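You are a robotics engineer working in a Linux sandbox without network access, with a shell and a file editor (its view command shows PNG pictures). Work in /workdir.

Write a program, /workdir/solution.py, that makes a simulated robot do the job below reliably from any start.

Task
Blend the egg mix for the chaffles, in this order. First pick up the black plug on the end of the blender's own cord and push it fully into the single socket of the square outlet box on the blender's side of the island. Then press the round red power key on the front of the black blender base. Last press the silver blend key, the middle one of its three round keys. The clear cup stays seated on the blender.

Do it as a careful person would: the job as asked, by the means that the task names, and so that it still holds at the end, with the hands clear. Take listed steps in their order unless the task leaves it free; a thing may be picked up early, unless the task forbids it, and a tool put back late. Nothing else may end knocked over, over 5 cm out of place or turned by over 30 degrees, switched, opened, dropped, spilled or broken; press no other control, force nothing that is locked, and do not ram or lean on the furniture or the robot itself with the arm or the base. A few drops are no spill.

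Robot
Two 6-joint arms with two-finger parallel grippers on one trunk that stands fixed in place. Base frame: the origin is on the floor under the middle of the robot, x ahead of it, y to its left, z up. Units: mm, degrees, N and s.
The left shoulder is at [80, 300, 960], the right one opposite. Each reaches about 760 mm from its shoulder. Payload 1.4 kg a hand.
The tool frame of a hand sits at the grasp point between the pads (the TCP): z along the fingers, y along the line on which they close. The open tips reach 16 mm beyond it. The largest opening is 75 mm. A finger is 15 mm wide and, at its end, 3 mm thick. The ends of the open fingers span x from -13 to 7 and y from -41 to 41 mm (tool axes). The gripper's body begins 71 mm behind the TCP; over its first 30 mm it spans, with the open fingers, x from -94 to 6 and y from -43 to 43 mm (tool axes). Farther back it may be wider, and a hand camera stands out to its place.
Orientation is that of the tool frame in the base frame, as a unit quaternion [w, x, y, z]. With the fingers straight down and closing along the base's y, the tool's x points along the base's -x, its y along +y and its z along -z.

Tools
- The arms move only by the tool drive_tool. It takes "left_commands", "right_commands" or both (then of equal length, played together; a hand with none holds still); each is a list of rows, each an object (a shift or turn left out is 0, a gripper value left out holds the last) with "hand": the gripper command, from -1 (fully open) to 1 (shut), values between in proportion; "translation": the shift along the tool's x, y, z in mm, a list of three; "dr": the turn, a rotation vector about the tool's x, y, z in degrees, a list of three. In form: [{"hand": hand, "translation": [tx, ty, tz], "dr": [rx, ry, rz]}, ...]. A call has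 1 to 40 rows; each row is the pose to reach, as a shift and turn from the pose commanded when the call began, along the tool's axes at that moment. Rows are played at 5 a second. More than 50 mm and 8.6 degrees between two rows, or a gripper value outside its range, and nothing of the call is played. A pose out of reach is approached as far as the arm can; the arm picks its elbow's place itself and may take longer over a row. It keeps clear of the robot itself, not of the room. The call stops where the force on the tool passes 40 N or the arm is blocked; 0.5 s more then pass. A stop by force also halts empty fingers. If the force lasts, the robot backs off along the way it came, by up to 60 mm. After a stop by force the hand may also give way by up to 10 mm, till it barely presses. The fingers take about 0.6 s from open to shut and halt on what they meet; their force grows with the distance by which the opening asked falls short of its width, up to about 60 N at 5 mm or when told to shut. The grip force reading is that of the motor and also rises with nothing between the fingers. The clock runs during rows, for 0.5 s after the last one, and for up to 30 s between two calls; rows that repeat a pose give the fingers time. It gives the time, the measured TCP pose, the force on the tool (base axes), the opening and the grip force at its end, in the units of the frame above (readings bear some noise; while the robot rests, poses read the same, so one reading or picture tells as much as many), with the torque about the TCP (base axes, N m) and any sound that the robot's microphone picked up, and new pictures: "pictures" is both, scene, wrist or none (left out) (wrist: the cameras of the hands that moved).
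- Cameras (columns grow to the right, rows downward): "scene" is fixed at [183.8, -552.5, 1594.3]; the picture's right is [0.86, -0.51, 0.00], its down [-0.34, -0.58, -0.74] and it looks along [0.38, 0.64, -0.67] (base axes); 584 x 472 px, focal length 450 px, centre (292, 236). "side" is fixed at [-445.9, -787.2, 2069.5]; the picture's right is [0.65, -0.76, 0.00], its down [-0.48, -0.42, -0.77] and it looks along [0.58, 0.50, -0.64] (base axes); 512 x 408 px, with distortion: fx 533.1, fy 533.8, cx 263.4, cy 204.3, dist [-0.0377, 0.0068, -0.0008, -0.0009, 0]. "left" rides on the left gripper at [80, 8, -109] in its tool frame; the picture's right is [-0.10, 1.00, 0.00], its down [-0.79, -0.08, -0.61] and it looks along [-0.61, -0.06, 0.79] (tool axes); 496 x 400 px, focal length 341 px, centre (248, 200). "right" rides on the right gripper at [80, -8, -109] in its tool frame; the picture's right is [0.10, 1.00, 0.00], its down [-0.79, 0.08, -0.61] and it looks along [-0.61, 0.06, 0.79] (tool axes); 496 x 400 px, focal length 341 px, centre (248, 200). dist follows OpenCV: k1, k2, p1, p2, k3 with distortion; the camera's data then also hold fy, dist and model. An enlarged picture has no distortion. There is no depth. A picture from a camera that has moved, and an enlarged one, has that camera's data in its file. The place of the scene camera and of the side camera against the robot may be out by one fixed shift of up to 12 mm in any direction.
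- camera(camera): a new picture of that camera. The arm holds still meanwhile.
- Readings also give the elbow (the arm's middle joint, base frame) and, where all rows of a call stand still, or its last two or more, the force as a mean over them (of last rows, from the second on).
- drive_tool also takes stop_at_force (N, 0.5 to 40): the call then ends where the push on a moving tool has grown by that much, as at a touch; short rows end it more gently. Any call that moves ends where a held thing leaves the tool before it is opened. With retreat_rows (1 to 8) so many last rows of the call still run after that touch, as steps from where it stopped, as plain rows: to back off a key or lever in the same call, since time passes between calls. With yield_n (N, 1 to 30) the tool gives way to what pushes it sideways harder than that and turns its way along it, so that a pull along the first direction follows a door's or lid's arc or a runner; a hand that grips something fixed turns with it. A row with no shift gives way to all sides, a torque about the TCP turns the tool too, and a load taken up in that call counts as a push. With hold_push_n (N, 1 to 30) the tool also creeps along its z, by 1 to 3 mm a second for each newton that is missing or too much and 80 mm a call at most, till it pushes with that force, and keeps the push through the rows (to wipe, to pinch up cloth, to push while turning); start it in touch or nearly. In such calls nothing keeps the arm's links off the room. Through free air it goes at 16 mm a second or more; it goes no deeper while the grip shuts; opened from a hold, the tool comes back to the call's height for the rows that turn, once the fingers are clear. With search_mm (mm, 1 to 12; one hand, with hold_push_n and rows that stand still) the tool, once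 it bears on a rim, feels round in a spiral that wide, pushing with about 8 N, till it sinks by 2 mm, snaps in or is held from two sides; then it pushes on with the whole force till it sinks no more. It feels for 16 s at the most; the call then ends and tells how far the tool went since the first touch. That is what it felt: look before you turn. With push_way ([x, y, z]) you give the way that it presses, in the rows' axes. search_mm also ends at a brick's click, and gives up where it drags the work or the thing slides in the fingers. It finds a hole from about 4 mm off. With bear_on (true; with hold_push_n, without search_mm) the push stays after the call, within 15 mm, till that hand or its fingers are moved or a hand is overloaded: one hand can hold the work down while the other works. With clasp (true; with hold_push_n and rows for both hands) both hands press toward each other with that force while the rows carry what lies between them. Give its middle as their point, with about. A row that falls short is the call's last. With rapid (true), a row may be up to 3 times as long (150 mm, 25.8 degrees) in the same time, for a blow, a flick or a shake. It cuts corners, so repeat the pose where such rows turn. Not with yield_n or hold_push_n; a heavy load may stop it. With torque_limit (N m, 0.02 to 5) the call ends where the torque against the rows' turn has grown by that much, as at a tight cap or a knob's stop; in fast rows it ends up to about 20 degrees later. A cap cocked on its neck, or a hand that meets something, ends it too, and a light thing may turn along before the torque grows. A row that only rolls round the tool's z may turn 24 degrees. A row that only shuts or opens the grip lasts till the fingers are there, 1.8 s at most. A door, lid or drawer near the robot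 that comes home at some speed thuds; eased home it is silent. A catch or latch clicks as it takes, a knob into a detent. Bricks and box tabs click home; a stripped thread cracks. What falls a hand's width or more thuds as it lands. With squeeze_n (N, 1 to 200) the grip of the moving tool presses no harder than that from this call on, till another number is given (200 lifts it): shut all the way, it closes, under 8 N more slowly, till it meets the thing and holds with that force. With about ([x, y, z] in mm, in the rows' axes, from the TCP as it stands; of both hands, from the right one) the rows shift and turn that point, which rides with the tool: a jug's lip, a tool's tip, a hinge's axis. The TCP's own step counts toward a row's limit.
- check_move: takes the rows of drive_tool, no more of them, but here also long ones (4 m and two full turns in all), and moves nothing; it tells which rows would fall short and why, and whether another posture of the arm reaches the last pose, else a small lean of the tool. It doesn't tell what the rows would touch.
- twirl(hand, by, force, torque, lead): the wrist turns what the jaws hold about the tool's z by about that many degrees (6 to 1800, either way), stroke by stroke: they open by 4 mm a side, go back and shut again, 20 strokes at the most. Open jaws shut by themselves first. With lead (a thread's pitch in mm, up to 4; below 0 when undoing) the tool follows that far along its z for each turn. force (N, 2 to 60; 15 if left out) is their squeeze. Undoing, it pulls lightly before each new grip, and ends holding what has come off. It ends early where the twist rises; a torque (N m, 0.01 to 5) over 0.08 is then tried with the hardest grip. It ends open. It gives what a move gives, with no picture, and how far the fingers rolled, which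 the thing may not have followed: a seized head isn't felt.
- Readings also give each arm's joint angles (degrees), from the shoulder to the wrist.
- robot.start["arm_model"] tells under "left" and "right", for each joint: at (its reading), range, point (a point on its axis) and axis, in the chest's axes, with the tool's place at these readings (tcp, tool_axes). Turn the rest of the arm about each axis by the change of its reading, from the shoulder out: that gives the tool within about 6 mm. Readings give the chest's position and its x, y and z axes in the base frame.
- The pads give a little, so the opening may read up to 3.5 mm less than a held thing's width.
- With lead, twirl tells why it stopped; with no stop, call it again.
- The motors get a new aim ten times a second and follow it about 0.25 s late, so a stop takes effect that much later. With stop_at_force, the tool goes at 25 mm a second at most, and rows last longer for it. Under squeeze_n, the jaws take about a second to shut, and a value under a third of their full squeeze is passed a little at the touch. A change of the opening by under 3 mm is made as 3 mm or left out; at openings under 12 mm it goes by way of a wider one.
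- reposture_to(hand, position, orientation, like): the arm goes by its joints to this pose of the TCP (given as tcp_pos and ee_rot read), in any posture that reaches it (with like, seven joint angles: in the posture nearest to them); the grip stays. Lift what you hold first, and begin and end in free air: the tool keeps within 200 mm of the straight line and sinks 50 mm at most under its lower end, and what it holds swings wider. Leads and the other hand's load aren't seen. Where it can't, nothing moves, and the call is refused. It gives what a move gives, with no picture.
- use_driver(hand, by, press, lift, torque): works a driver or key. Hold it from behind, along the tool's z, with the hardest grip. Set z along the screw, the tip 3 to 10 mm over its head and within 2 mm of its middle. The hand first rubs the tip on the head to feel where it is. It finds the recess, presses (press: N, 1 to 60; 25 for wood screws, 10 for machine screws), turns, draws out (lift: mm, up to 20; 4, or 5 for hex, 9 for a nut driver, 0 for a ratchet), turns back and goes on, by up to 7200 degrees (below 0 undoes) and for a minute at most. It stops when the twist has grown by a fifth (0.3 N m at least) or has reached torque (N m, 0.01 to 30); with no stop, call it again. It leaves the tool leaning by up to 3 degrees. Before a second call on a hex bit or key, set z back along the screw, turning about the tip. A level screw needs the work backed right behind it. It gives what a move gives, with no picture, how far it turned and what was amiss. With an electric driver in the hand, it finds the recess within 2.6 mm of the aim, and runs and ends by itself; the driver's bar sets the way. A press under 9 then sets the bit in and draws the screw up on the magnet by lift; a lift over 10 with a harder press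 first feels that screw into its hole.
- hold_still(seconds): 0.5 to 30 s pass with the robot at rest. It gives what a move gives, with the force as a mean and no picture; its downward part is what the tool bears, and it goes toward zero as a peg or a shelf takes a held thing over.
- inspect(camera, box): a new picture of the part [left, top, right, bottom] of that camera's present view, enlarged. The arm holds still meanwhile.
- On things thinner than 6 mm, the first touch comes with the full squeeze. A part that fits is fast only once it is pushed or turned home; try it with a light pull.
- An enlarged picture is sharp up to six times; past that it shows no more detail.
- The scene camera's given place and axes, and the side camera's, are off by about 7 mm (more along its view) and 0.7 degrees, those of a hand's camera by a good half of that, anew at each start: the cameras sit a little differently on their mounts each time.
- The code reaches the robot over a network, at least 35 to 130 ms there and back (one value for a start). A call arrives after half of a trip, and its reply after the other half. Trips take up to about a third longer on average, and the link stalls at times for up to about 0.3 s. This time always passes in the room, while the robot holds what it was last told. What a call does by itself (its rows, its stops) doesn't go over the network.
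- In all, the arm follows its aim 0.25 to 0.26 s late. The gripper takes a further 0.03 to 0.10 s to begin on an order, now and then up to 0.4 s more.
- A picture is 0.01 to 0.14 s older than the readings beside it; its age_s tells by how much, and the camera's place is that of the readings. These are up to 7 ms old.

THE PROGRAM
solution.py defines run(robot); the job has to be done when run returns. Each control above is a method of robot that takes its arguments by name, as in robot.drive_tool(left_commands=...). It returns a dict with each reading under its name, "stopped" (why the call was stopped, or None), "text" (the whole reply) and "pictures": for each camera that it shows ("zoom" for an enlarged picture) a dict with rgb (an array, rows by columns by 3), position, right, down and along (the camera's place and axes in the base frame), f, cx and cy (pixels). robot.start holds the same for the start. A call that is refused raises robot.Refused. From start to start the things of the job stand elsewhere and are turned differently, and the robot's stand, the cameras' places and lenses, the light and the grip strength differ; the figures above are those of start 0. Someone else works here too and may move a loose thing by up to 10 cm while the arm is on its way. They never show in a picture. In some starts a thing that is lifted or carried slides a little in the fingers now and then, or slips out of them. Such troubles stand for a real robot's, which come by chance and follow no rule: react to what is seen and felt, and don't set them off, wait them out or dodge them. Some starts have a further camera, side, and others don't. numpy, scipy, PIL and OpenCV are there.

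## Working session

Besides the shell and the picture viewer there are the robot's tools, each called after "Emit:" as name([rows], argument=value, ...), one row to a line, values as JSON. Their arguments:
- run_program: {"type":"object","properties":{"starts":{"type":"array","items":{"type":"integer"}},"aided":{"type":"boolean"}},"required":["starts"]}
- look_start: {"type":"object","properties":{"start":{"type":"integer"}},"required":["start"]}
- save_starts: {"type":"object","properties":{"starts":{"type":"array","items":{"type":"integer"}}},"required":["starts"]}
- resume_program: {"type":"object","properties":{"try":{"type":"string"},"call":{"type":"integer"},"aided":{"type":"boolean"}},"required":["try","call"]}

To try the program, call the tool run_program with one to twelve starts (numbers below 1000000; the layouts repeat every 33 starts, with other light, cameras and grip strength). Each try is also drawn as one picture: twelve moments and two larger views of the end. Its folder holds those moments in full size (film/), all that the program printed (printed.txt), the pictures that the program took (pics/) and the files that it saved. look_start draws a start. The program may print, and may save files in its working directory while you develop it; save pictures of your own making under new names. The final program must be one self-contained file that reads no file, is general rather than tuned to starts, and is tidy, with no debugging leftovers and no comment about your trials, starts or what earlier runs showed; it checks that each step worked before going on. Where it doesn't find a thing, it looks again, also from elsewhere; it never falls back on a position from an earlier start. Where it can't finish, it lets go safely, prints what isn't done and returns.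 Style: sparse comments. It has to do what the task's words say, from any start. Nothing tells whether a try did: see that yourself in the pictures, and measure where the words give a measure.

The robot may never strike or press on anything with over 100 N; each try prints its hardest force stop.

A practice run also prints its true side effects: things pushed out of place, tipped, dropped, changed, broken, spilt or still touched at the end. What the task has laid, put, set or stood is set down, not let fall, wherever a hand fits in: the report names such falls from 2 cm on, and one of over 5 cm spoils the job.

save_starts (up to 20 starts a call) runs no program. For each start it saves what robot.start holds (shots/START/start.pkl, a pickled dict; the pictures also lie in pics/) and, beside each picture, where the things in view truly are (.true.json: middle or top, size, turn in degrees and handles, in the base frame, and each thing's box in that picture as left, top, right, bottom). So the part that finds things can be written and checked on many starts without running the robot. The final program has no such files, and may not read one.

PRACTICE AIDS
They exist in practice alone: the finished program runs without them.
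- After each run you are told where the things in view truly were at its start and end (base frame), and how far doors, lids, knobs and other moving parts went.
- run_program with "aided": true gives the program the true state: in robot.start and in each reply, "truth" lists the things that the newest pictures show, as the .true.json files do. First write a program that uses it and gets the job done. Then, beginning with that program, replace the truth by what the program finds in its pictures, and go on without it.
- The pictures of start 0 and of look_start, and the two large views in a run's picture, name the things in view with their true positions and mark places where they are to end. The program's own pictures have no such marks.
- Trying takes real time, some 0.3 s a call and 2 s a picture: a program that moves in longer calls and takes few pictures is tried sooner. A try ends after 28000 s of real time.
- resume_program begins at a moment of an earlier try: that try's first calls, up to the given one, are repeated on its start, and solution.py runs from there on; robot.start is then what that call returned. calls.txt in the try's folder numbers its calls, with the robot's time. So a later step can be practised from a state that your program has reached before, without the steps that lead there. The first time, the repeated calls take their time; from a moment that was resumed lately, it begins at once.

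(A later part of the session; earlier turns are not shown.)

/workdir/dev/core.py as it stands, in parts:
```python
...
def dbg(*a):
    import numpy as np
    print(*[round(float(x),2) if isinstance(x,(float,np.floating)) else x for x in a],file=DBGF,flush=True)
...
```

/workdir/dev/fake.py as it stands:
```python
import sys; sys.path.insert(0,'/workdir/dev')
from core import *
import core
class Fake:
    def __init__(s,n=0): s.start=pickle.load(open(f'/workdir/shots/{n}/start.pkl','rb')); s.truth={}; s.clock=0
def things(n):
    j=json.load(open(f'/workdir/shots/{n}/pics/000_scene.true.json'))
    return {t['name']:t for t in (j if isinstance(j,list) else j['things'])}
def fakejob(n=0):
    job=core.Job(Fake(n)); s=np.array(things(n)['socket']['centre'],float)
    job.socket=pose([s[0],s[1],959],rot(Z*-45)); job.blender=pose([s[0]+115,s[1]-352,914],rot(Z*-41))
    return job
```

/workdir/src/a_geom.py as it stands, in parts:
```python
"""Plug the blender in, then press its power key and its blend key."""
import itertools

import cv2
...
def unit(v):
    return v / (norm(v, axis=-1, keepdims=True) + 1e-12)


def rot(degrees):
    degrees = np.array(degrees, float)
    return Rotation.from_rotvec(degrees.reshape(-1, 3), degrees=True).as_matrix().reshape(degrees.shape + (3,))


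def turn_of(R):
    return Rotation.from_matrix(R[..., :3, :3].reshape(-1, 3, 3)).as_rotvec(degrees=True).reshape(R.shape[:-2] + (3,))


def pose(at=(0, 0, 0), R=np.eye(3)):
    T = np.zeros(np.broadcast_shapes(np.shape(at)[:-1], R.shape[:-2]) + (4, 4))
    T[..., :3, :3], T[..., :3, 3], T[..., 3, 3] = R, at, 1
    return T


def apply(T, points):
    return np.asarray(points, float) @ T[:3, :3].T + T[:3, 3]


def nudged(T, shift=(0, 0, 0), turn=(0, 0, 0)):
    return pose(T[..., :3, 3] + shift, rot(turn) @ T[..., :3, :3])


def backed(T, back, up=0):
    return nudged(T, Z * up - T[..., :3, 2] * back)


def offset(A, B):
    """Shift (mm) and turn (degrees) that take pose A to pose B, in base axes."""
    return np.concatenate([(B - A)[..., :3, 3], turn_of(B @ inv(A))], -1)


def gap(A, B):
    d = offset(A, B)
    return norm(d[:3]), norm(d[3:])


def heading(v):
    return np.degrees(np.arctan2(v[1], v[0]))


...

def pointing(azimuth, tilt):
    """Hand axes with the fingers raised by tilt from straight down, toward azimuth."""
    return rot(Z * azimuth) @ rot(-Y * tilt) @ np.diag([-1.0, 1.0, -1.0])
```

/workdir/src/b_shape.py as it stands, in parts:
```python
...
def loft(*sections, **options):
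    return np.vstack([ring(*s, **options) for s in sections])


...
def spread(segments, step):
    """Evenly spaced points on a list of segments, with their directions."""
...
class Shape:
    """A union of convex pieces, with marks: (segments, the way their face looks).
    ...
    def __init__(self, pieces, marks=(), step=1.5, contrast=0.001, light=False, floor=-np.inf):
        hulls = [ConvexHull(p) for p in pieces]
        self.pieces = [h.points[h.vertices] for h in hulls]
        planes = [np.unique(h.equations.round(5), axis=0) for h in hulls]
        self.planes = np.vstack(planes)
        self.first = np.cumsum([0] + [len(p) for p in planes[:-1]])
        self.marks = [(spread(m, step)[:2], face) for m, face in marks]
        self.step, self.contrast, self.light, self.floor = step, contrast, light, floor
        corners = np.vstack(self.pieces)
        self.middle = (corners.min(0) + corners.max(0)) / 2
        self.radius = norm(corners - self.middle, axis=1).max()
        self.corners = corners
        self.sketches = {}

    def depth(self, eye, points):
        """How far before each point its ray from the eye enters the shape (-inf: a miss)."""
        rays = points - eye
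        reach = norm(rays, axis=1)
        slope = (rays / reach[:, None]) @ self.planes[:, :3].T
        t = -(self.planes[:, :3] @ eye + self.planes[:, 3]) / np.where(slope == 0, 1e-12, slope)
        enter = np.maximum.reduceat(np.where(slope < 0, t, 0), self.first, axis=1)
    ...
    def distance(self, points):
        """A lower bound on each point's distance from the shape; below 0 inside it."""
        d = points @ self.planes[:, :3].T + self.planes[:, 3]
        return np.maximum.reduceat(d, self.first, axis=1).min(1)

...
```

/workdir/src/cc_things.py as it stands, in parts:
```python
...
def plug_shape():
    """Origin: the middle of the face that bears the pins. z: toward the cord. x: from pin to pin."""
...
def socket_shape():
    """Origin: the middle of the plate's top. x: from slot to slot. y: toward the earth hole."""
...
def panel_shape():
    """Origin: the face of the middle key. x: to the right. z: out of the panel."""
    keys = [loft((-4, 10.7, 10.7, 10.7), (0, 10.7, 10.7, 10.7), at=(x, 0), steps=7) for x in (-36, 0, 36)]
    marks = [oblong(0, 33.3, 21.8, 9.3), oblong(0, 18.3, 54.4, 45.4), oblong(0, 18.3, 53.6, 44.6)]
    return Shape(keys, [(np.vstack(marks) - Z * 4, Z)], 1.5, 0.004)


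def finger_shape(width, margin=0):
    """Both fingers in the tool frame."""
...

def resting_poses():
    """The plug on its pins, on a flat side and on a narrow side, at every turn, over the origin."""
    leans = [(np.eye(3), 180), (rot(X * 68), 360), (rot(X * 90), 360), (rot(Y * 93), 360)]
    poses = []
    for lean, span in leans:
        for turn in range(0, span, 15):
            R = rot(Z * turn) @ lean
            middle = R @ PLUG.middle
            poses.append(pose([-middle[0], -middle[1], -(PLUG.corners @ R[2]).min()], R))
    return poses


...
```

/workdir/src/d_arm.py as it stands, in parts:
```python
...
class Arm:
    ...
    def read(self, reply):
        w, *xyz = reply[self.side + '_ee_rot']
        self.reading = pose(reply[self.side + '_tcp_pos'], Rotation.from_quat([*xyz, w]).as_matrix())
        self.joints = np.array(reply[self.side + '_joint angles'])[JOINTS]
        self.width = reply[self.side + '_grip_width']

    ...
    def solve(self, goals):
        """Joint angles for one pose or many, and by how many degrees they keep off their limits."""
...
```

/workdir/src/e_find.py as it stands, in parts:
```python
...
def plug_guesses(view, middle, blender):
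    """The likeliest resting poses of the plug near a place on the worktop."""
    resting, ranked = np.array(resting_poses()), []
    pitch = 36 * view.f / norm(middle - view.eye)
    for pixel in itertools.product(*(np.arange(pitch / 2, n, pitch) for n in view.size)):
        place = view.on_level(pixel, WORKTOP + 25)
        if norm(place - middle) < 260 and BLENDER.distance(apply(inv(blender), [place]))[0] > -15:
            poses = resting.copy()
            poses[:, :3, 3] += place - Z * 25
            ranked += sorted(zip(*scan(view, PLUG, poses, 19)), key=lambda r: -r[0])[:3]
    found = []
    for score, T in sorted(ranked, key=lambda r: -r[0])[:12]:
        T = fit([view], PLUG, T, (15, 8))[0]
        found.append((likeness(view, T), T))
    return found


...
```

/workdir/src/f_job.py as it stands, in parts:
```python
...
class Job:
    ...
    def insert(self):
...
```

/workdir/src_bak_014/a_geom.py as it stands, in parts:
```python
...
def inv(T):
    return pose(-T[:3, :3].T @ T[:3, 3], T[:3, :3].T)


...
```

View /workdir/view/a.png

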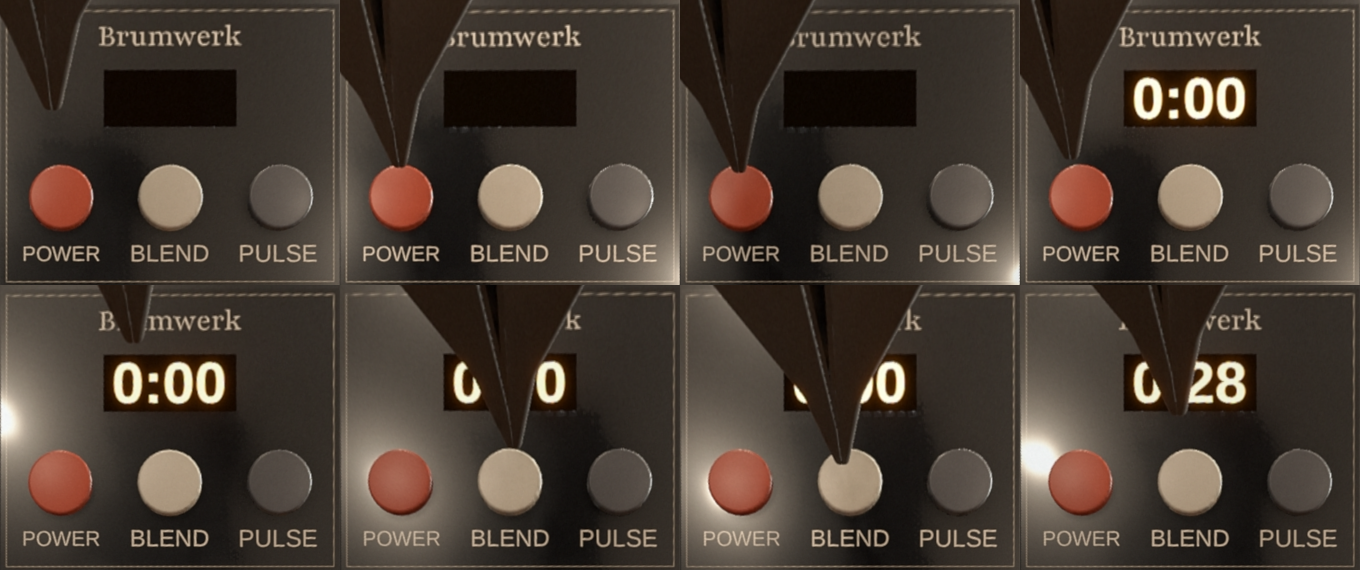

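```bash
cd /workdir && python - <<'E'
s=open('src/b_shape.py').read()
s=s.replace('''        self.corners = corners
        self.sketches = {}
''','''        self.corners = corners
        self.sketches = {}

    @functools.cached_property
    def skin(self):
        """Points on the surface, for tests of clearance."""
        edges = np.vstack([piece[ConvexHull(piece).simplices[:, :2]] for piece in self.pieces])
        return np.vstack([self.corners, spread(edges, 25)[0]])
''')
open('src/b_shape.py','w').write(s)
s=open('src/a_geom.py').read()
s=s.replace('import itertools\n','import functools\nimport itertools\n')
s=s.replace('''def apply(T, points):
    return np.asarray(points, float) @ T[:3, :3].T + T[:3, 3]
''','''def apply(T, points):
    """One pose on many points, or many poses on one point."""
    return np.asarray(points, float) @ T[..., :3, :3].swapaxes(-1, -2) + T[..., :3, 3]


def placed(R, point, at):
    """The pose with axes R whose own point lies at a place."""
    return pose(at - R @ point, R)
''')
s=s.replace('''    return np.degrees(np.arctan2(v[1], v[0]))''','''    return np.degrees(np.arctan2(v[..., 1], v[..., 0]))''')
a=s.index('def pointing(')
s=s[:a]+'''def pointing(azimuth, tilt, roll=0):
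    """Hand axes with the fingers raised by tilt from straight down, toward azimuth."""
    turn = np.multiply.outer
    return rot(turn(azimuth, Z)) @ rot(turn(tilt, -Y)) @ np.diag([-1.0, 1.0, -1.0]) @ rot(turn(roll, Z))


def combinations(*values):
    return np.array(list(itertools.product(*values)), float).T


'''
open('src/a_geom.py','w').write(s)
s=open('src/cc_things.py').read()
a=s.index('def resting_poses')
s=s[:a]+'''@functools.lru_cache
def hand_shape(width):
    """Fingers, palm, wrist and camera in the tool frame."""
    wrist = loft((-90, 34, 34, 34), (-210, 38, 38, 38), at=(-44, 0), steps=3)
    camera = apply(pose([84, 0, -116], rot(Y * -37.6)), loft((-14, 14, 21, 0), (14, 14, 21, 0), steps=1))
    bar = loft((-122, 48, 13, 0), (-108, 48, 13, 0), at=(36, 0), steps=1)
    palm = loft((-52, 49, width / 2 + 24, 0), (-100, 49, 50, 0), at=(-43, 0), steps=1)
    return Shape(finger_shape(width).pieces + [palm, wrist, camera, bar])


def resting_poses():
    """The plug on its pins, leaning, on a flat side and on a narrow side, at every turn, over the origin."""
    poses = []
    for lean in (X * 0, X * 23, X * 45, X * 68, X * 90, Y * 93):
        for turn in range(0, 360 if lean.any() else 180, 15):
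            R = rot(Z * turn) @ rot(lean)
            middle = R @ PLUG.middle
            poses.append(pose([-middle[0], -middle[1], -(PLUG.corners @ R[2]).min()], R))
    return np.array(poses)


PLUG, SOCKET, PANEL = plug_shape(), socket_shape(), panel_shape()
PALM = Shape([loft((-62, 52, 50, 5), (-150, 52, 50, 5), at=(-43, 0))])
BLENDER = Shape([loft((0, 93, 114, 20), (212, 76, 80, 20)), loft((212, 55, 55, 55), (380, 55, 55, 55), at=(0, 20))])
WORKTOP = 914
PLATE_HEIGHT, KEY_HEIGHT = 45, 103        # above the worktop
PANEL_SLOPE = rot(X * 66.4)
BASE_BEHIND_KEYS = 94
PIN_TIPS, WAIST = -19 * Z, 19 * Z         # in the plug's frame
PAD, FINGERTIP = np.array([-1, 0, 9.0]), np.array([1, 0, 16.0])


'''
open('src/cc_things.py','w').write(s)
s=open('src/e_find.py').read()
s=s.replace("np.array(resting_poses()), []","resting_poses(), []")
open('src/e_find.py','w').write(s)
E
cat > src/ee_plan.py <<'E'
# ---------------------------------------------------------------- planning

BEST_SLANT, SLANTS = 58, (44, 72)     # between fingers and pins, for a hold from which the plug can be seated


def slant(held):
    return np.degrees(np.arctan2(-held[..., 0, 2], -held[..., 2, 2]))


def room_between(a, A, b, B):
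    """The clearance of shape a at pose A from shape b at pose B."""
    return min(b.distance(apply(inv(B) @ A, a.skin)).min(), a.distance(apply(inv(A) @ B, b.skin)).min())


def girth(grasp):
    """How wide the plug's body is between the fingers of a hand at this pose in its frame."""
    return 32 if abs(grasp[0, 1]) > 0.7 else 20


def pin_grasps():
    """Poses of a hand, in the plug's frame, with a finger on the outside of each pin."""
    grasps = []
    for half, pitch in itertools.product((0, 180), (0, -25, 25, -50, 50, 75)):
        R = rot(Z * half) @ rot(X * pitch) @ rot(Z * 90)
        fingers = finger_shape(24).skin @ R.T - R @ PAD
        grasps.append(placed(R, PAD, -Z * (3 + fingers[abs(fingers[:, 1]) < 12, 2].max())))
    return grasps


class Planner:
    """Chooses poses for both hands among the things on the worktop."""

    def __init__(self, left, right):
        self.left, self.right = left, right
        self.socket = self.blender = None

    def clearance(self, T, width=75):
        """The room between a hand at T and the worktop, the blender and the outlet box."""
        points = apply(T, hand_shape(width).skin)
        things = [(shape, place) for shape, place in ((BLENDER, self.blender), (SOCKET, self.socket)) if place is not None]
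        return min([points[:, 2].min() - WORKTOP] + [s.distance(apply(inv(P), points)).min() for s, P in things])

    def seats(self, held):
        """The two ways to seat the plug, and for each the reach to spare with the plug held so."""
        seats = self.socket @ pose(R=rot([Z * 0, Z * 180]))
        hands = nudged(seats, Z * 25) @ inv(held)[..., None, :, :]
        fits = (SLANTS[0] < slant(held)) & (slant(held) < SLANTS[1]) & (abs(held[..., 1, 2]) < 0.3)
        return seats, np.where(fits[..., None], self.left.solve(hands)[1], -100)

    def seatable(self, held):
        return self.seats(held)[1].max(-1) > 3

    def grasp(self, plug, near=None):
        """The left hand's pose, in the frame of a resting plug, to grip it; None if there is none."""
        azimuth, tilt, roll = combinations(range(-90, 61, 4), range(34, 67, 4), (0, -15, 15, -30, 30))
        R = pointing(azimuth, tilt, roll)
        faces = np.vstack([plug[:3, :2].T, -plug[:3, :2].T])
        faces = faces[np.argmax(R[:, :, 1] @ faces.T, 1)]
        skew = np.degrees(np.arccos(np.minimum((faces * R[:, :, 1]).sum(1), 1)))
        R, faces, skew, roll = (part[skew < 36] for part in (R, faces, skew, roll))
        waist = apply(plug, WAIST)
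        hands = placed(R, PAD, waist + Z * max(0, WORKTOP + 13 - waist[2]))
        squared = rot(unit(np.cross(faces, R[:, :, 1])) * skew[:, None]) @ plug[:3, :3]
        held = inv(hands) @ placed(squared, WAIST, waist)
        spare = np.minimum(self.left.solve(hands)[1], self.left.solve(backed(hands, 60, 15))[1])
        worth = np.minimum(spare, 20) * 0.5 - 0.4 * skew - 0.15 * abs(roll) + 4 * (abs(faces @ plug[:3, 1]) > 0.7)
        worth += np.where(self.seatable(held), 30 - 0.4 * abs(slant(held) - BEST_SLANT), -0.03 * abs(slant(held) - 30))
        if near is not None:
            worth -= 0.5 * norm(offset(near, hands)[:, 3:], axis=1)
        best, chosen = -np.inf, None
        for i in np.argsort(-worth):
            if spare[i] > 2 and worth[i] > best:
                room = self.clearance(hands[i], 56)
                if room > 1.5 and worth[i] - max(0, 8 - room) > best:
                    best, chosen = worth[i] - max(0, 8 - room), inv(plug) @ hands[i]
                    info = (heading(R[i, :, 2]), roll[i], skew[i], slant(held[i]), girth(chosen), spare[i], room, best)  #DBG
        if chosen is not None: dbg('  grasp az roll skew slant girth spare room worth', np.array(info))  #DBG
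        return chosen

    def hand_over(self, held):
        """A plan to change the left hand's hold while the right one holds the plug by its pins.

        Gives the right hand's grasp, the left one's new grasp, and the plug's pose for giving and for taking.
        """
        azimuth, tilt, roll = combinations(range(10, 101, 15), (55, 70, 85, 100), range(-100, 101, 20))
        places = apply(self.blender, [(-165, -70, 125), (-175, 0, 125), (-210, -60, 135), (-250, -90, 135)])
        rights = placed(pointing(azimuth, tilt, roll), PAD, places[:, None]).reshape(-1, 4, 4)
        worth = np.minimum(self.right.solve(rights)[1], self.right.solve(backed(rights, 70))[1])
        worth = np.minimum(worth, 25) - np.repeat([0, 0, 4, 12], len(roll))
        rights, worth = rights[worth > 0], worth[worth > 0]
        worth = np.minimum(worth, [self.clearance(T, 48) - 10 for T in rights])
        rights, worth = rights[worth > 0], worth[worth > 0]

        def meeting(pins, grasp):
            widths = 48, girth(grasp) + 22
            room = room_between(hand_shape(widths[0]), pins, hand_shape(widths[1]), grasp)
            plugs = rights @ inv(pins)
            lefts = plugs @ grasp
            easy = (lefts[:, 0, 2] > 0) & (lefts[:, 2, 2] < 0.4)
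            if room < 1 or not easy.any():
                return -np.inf, None, grasp
            plugs, lefts = plugs[easy], lefts[easy]
            spare = np.minimum(self.left.solve(lefts)[1], self.left.solve(backed(lefts, 70))[1])
            apart = np.degrees(np.arccos(np.clip(pins[:3, 2] @ grasp[:3, 2], -1, 1)))
            total = np.minimum(worth[easy], spare) + 6 * plugs[:, :3, 2] @ unit([0, 1, 1.0])
            total += min(room, 8) + 0.2 * min(0, apart - 110)
            for i in np.argsort(-total):
                if spare[i] > 3 and self.clearance(lefts[i], widths[1]) > 15:
                    return total[i], plugs[i], grasp
            return -np.inf, None, grasp

        news = [placed(pointing(quarter, BEST_SLANT), PAD, WAIST) for quarter in range(0, 360, 90)]
        plans = []
        for pins in pin_grasps():
            given, giving, _ = meeting(pins, inv(held))
            if giving is not None:
                taken, taking, grasp = max((meeting(pins, new) for new in news), key=lambda m: m[0])
                if taking is not None:
                    plans.append((given + taken - 0.08 * gap(giving, taking)[1] + 0.3 * pins[2, 3], pins, grasp, giving, taking))
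        return max(plans, key=lambda p: p[0])[1:] if plans else None


E
python - <<'E'
import sys; sys.path.insert(0,'/workdir/dev')
from fake import *
import time
job=fakejob(2); P=Planner(job.left,job.right); P.socket,P.blender=job.socket,job.blender
print(len(hand_shape(50).skin), len(hand_shape(50).planes))
for g in pin_grasps()[:6]: print(apply(g,PAD),g[:3,2],g[:3,0])
def desc(T):
    az=heading(T[:3,2]); tilt=np.degrees(np.arccos(-T[2,2])); return np.array([az,tilt,turn_of(pointing(az,tilt).T@T[:3,:3])[2]]).round()
for n in (2,13,27):
  job=fakejob(n); P=Planner(job.left,job.right); P.socket,P.blender=job.socket,job.blender
  for q in (0,90):
    for tau in (-45,-30,-10,20,85,100,120,145):
        held=inv(placed(pointing(q,tau),PAD,WAIST)); t=time.time()
        r=P.hand_over(held)
        if r is None: print(n,q,tau,None); continue
        pins,g,A,B=r
        print(n,girth(inv(held)),tau,'pitch',round(np.degrees(np.arcsin(-pins[2,0]))),'A',apply(inv(P.blender)@A@pins,PAD)[:2],desc(A@inv(held)),desc(A@pins),'B',apply(inv(P.blender)@B@pins,PAD)[:2],girth(g),desc(B@g),desc(B@pins),'cord',A[:3,2],B[:3,2],round(time.time()-t,1))
E
```

```text
calib left 0.94 [ 1.4  0.  -0.2  0.1  0.1 -0. ]
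calib right 0.96 [-1.6 -2.3  1.5 -0.   0.1  0. ]
364 64
[  0.   0. -10.] [0. 0. 1.] [0. 1. 0.]
[  0.    0.  -10.4] [0.  0.4 0.9] [ 0.   0.9 -0.4]
[  0.   0. -12.] [ 0.  -0.4  0.9] [0.  0.9 0.4]
[ 0.   0.  -9.4] [0.  0.8 0.6] [ 0.   0.6 -0.8]
[  0.    0.  -12.3] [ 0.  -0.8  0.6] [0.  0.6 0.8]
[  0.    0.  -10.9] [ 0.  -1.   0.3] [0.  0.3 1. ]
calib left 0.94 [ 1.4  0.  -0.2  0.1  0.1 -0. ]
calib right 0.96 [-1.6 -2.3  1.5 -0.   0.1  0. ]
2 20 -45 pitch 25 A [-210.  -60.] [-50.  86.  94.] [85. 70.  0.] B [-165.  -70.] 32 [ -36.   42. -106.] [ 70.  85. -40.] cord [0.1 1.  0.1] [0.1 1.  0.2] 1.8
2 20 -30 pitch 50 A [-165.  -70.] [-67.  56. -12.] [ 70.  85. -80.] B [-165.  -70.] 20 [-56.  92. -56.] [ 55.  70. -20.] cord [-0.5  0.9  0.1] [0.3 0.8 0.5] 1.5
2 20 -10 pitch 50 A [-165.  -70.] [-70.  62. -26.] [ 70.  85. -60.] B [-165.  -70.] 20 [-56.  92. -56.] [ 55.  70. -20.] cord [-0.4  0.9  0.3] [0.3 0.8 0.5] 1.3
2 20 20 pitch 50 A [-165.  -70.] [-61.  74. -35.] [ 70.  85. -40.] B [-165.  -70.] 20 [-56.  92. -56.] [ 55.  70. -20.] cord [-0.2  0.8  0.5] [0.3 0.8 0.5] 1.4
2 20 85 pitch 50 A [-165.  -70.] [-39.  88. -60.] [55. 70. -0.] B [-165.  -70.] 20 [-56.  92. -56.] [ 55.  70. -20.] cord [0.5 0.7 0.5] [0.3 0.8 0.5] 2.3
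2 20 100 pitch 50 A [-175.    0.] [-56.  95. -60.] [25. 70. -0.] B [-165.  -70.] 20 [-56.  92. -56.] [ 55.  70. -20.] cord [0.8 0.4 0.5] [0.3 0.8 0.5] 1.8
2 20 120 pitch 25 A [-165.  -70.] [-22.  64. -54.] [40. 85. 40.] B [-165.  -70.] 32 [ -36.   42. -106.] [ 70.  85. -40.] cord [0.9 0.4 0.2] [0.1 1.  0.2] 0.9
2 0 145 None
2 32 -45 pitch 25 A [-165.  -70.] [-54.  47.  62.] [ 70.  85. -40.] B [-165.  -70.] 32 [ -36.   42. -106.] [ 70.  85. -40.] cord [0.1 1.  0.2] [0.1 1.  0.2] 1.5
2 32 -30 pitch 25 A [-165.  -70.] [-70.  55.  52.] [ 70.  85. -40.] B [-165.  -70.] 32 [ -36.   42. -106.] [ 70.  85. -40.] cord [0.1 1.  0.2] [0.1 1.  0.2] 3.1
2 32 -10 pitch 50 A [-165.  -70.] [-65.  52.  54.] [ 70.  85. -40.] B [-165.  -70.] 20 [-56.  92. -56.] [ 55.  70. -20.] cord [-0.2  0.8  0.5] [0.3 0.8 0.5] 1.6
2 32 20 pitch 50 A [-165.  -70.] [ -54.   47. -118.] [ 70.  85. -40.] B [-165.  -70.] 20 [-56.  92. -56.] [ 55.  70. -20.] cord [-0.2  0.8  0.5] [0.3 0.8 0.5] 1.6
2 32 85 pitch 0 A [-165.  -70.] [-44.  61. -99.] [ 55.  85. -60.] B [-165.  -70.] 32 [ -58.   68. -111.] [ 70.  85. -60.] cord [ 0.6  0.8 -0.1] [ 0.3  0.9 -0.1] 1.3
2 32 100 pitch -25 A [-165.  -70.] [-51.  82. -97.] [ 55.  85. -80.] B [-210.  -60.] 20 [ -76.   55. -149.] [55. 85. 60.] cord [ 0.9  0.5 -0.2] [ 0.2  0.9 -0.3] 1.1
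2 32 120 pitch 50 A [-165.  -70.] [-71.  82. -98.] [ 40.  85. 100.] B [-165.  -70.] 20 [-56.  92. -56.] [ 55.  70. -20.] cord [ 1.  -0.2 -0.2] [0.3 0.8 0.5] 0.9
2 32 145 pitch 50 A [-165.  -70.] [-46.  80. -94.] [ 40.  85. 100.] B [-165.  -70.] 20 [-56.  92. -56.] [ 55.  70. -20.] cord [ 1.  -0.2 -0.2] [0.3 0.8 0.5] 0.7
calib left 0.93 [-4.8 -0.2 -5.8 -0.   0.1  0. ]
calib right 0.94 [-1.6 -1.4 -4.   0.1  0.1 -0.1]
13 20 -45 pitch 0 A [-210.  -60.] [-68.  80.  72.] [70. 85. 20.] B [-165.  -70.] 32 [ -58.   68. -111.] [ 70.  85. -60.] cord [ 0.3  0.9 -0.1] [ 0.3  0.9 -0.1] 1.5
13 20 -30 pitch 50 A [-210.  -60.] [-67.  56. -12.] [ 70.  85. -80.] B [-165.  -70.] 20 [-56.  92. -56.] [ 55.  70. -20.] cord [-0.5  0.9  0.1] [0.3 0.8 0.5] 1.5
13 20 -10 pitch 50 A [-165.  -70.] [-63.  76. -11.] [ 70.  85. -80.] B [-165.  -70.] 20 [-56.  92. -56.] [ 55.  70. -20.] cord [-0.5  0.9  0.1] [0.3 0.8 0.5] 1.2
13 20 20 pitch 50 A [-165.  -70.] [-61.  74. -35.] [ 70.  85. -40.] B [-165.  -70.] 20 [-56.  92. -56.] [ 55.  70. -20.] cord [-0.2  0.8  0.5] [0.3 0.8 0.5] 1.3
13 20 85 pitch 50 A [-165.  -70.] [-39.  88. -60.] [55. 70. -0.] B [-165.  -70.] 20 [-56.  92. -56.] [ 55.  70. -20.] cord [0.5 0.7 0.5] [0.3 0.8 0.5] 1.6
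13 20 100 pitch 50 A [-165.  -70.] [-26.  95. -60.] [55. 70. -0.] B [-165.  -70.] 20 [-56.  92. -56.] [ 55.  70. -20.] cord [0.5 0.7 0.5] [0.3 0.8 0.5] 1.6
13 20 120 pitch 25 A [-175.    0.] [-20.  92. -86.] [40. 70. -0.] B [-165.  -70.] 32 [ -46.   61. -100.] [ 55.  85. -60.] cord [0.8 0.6 0.1] [0.2 1.  0.1] 0.8
13 0 145 None
13 32 -45 pitch 25 A [-165.  -70.] [-45.  64.  74.] [ 70.  85. -60.] B [-165.  -70.] 32 [ -46.   61. -100.] [ 55.  85. -60.] cord [-0.   1.   0.1] [0.2 1.  0.1] 1.3
13 32 -30 pitch 50 A [-165.  -70.] [-54.  49.  53.] [ 70.  70. -40.] B [-165.  -70.] 20 [-56.  92. -56.] [ 55.  70. -20.] cord [-0.2  0.9  0.3] [0.3 0.8 0.5] 1.6
13 32 -10 pitch 50 A [-165.  -70.] [-71.  63.  43.] [ 70.  70. -40.] B [-165.  -70.] 20 [-56.  92. -56.] [ 55.  70. -20.] cord [-0.2  0.9  0.3] [0.3 0.8 0.5] 1.8
13 32 20 pitch 50 A [-165.  -70.] [ -60.   64. -106.] [ 55.  85. -60.] B [-165.  -70.] 20 [-56.  92. -56.] [ 55.  70. -20.] cord [-0.2  0.9  0.3] [0.3 0.8 0.5] 1.8
13 32 85 pitch 0 A [-165.  -70.] [-41.  81. -96.] [ 55.  85. -80.] B [-165.  -70.] 32 [ -58.   68. -111.] [ 70.  85. -60.] cord [ 0.6  0.8 -0.1] [ 0.3  0.9 -0.1] 1.5
13 32 100 pitch 50 A [-250.  -90.] [ -61.   86. -100.] [ 70.  85. 100.] B [-165.  -70.] 20 [-56.  92. -56.] [ 55.  70. -20.] cord [ 0.9  0.3 -0.2] [0.3 0.8 0.5] 1.3
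13 32 120 pitch 50 A [-165.  -70.] [-71.  82. -98.] [ 40.  85. 100.] B [-165.  -70.] 20 [-56.  92. -56.] [ 55.  70. -20.] cord [ 1.  -0.2 -0.2] [0.3 0.8 0.5] 1.0
13 32 145 pitch 50 A [-165.  -70.] [-46.  80. -94.] [ 40.  85. 100.] B [-165.  -70.] 20 [-56.  92. -56.] [ 55.  70. -20.] cord [ 1.  -0.2 -0.2] [0.3 0.8 0.5] 0.7
calib left 0.96 [-1.5  1.6 -1.1 -0.   0.1  0. ]
calib right 0.97 [ 2.7 -0.7  2.5  0.1  0.1 -0.1]
27 20 -45 pitch 25 A [-210.  -60.] [-50.  86.  94.] [85. 70.  0.] B [-165.  -70.] 32 [ -36.   42. -106.] [ 70.  85. -40.] cord [0.1 1.  0.1] [0.1 1.  0.2] 1.5
27 20 -30 pitch 50 A [-165.  -70.] [-67.  56. -12.] [ 70.  85. -80.] B [-165.  -70.] 20 [-56.  92. -56.] [ 55.  70. -20.] cord [-0.5  0.9  0.1] [0.3 0.8 0.5] 1.7
27 20 -10 pitch 50 A [-165.  -70.] [-70.  62. -26.] [ 70.  85. -60.] B [-165.  -70.] 20 [-56.  92. -56.] [ 55.  70. -20.] cord [-0.4  0.9  0.3] [0.3 0.8 0.5] 1.4
27 20 20 pitch 50 A [-165.  -70.] [-61.  74. -35.] [ 70.  85. -40.] B [-165.  -70.] 20 [-56.  92. -56.] [ 55.  70. -20.] cord [-0.2  0.8  0.5] [0.3 0.8 0.5] 1.3
27 20 85 pitch 50 A [-165.  -70.] [-39.  88. -60.] [55. 70. -0.] B [-165.  -70.] 20 [-56.  92. -56.] [ 55.  70. -20.] cord [0.5 0.7 0.5] [0.3 0.8 0.5] 1.6
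27 20 100 pitch 50 A [-165.  -70.] [-48.  76. -59.] [40. 70. 20.] B [-165.  -70.] 20 [-56.  92. -56.] [ 55.  70. -20.] cord [0.8 0.3 0.5] [0.3 0.8 0.5] 1.6
27 20 120 pitch 25 A [-165.  -70.] [-22.  64. -54.] [40. 85. 40.] B [-165.  -70.] 32 [ -36.   42. -106.] [ 70.  85. -40.] cord [0.9 0.4 0.2] [0.1 1.  0.2] 0.9
27 0 145 None
27 32 -45 pitch 25 A [-165.  -70.] [-54.  47.  62.] [ 70.  85. -40.] B [-165.  -70.] 32 [ -36.   42. -106.] [ 70.  85. -40.] cord [0.1 1.  0.2] [0.1 1.  0.2] 1.2
27 32 -30 pitch 50 A [-165.  -70.] [-41.  43.  71.] [ 70.  85. -40.] B [-165.  -70.] 20 [-56.  92. -56.] [ 55.  70. -20.] cord [-0.2  0.8  0.5] [0.3 0.8 0.5] 1.6
27 32 -10 pitch 50 A [-165.  -70.] [-65.  52.  54.] [ 70.  85. -40.] B [-165.  -70.] 20 [-56.  92. -56.] [ 55.  70. -20.] cord [-0.2  0.8  0.5] [0.3 0.8 0.5] 1.9
27 32 20 pitch 50 A [-165.  -70.] [ -54.   47. -118.] [ 70.  85. -40.] B [-165.  -70.] 20 [-56.  92. -56.] [ 55.  70. -20.] cord [-0.2  0.8  0.5] [0.3 0.8 0.5] 1.6
27 32 85 pitch 0 A [-165.  -70.] [ -33.   41. -103.] [ 70.  85. -40.] B [-165.  -70.] 32 [ -58.   68. -111.] [ 70.  85. -60.] cord [ 0.3  0.9 -0.1] [ 0.3  0.9 -0.1] 1.4
27 32 100 pitch 25 A [-165.  -70.] [-66.  82. -97.] [ 40.  85. 100.] B [-165.  -70.] 32 [ -36.   42. -106.] [ 70.  85. -40.] cord [ 1.   0.3 -0.2] [0.1 1.  0.2] 1.3
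27 32 120 pitch 50 A [-210.  -60.] [-56.  82. -98.] [ 55.  85. 100.] B [-165.  -70.] 20 [-56.  92. -56.] [ 55.  70. -20.] cord [ 1.   0.1 -0.2] [0.3 0.8 0.5] 1.0
27 32 145 pitch 50 A [-165.  -70.] [-46.  80. -94.] [ 40.  85. 100.] B [-165.  -70.] 20 [-56.  92. -56.] [ 55.  70. -20.] cord [ 1.  -0.2 -0.2] [0.3 0.8 0.5] 1.0
```

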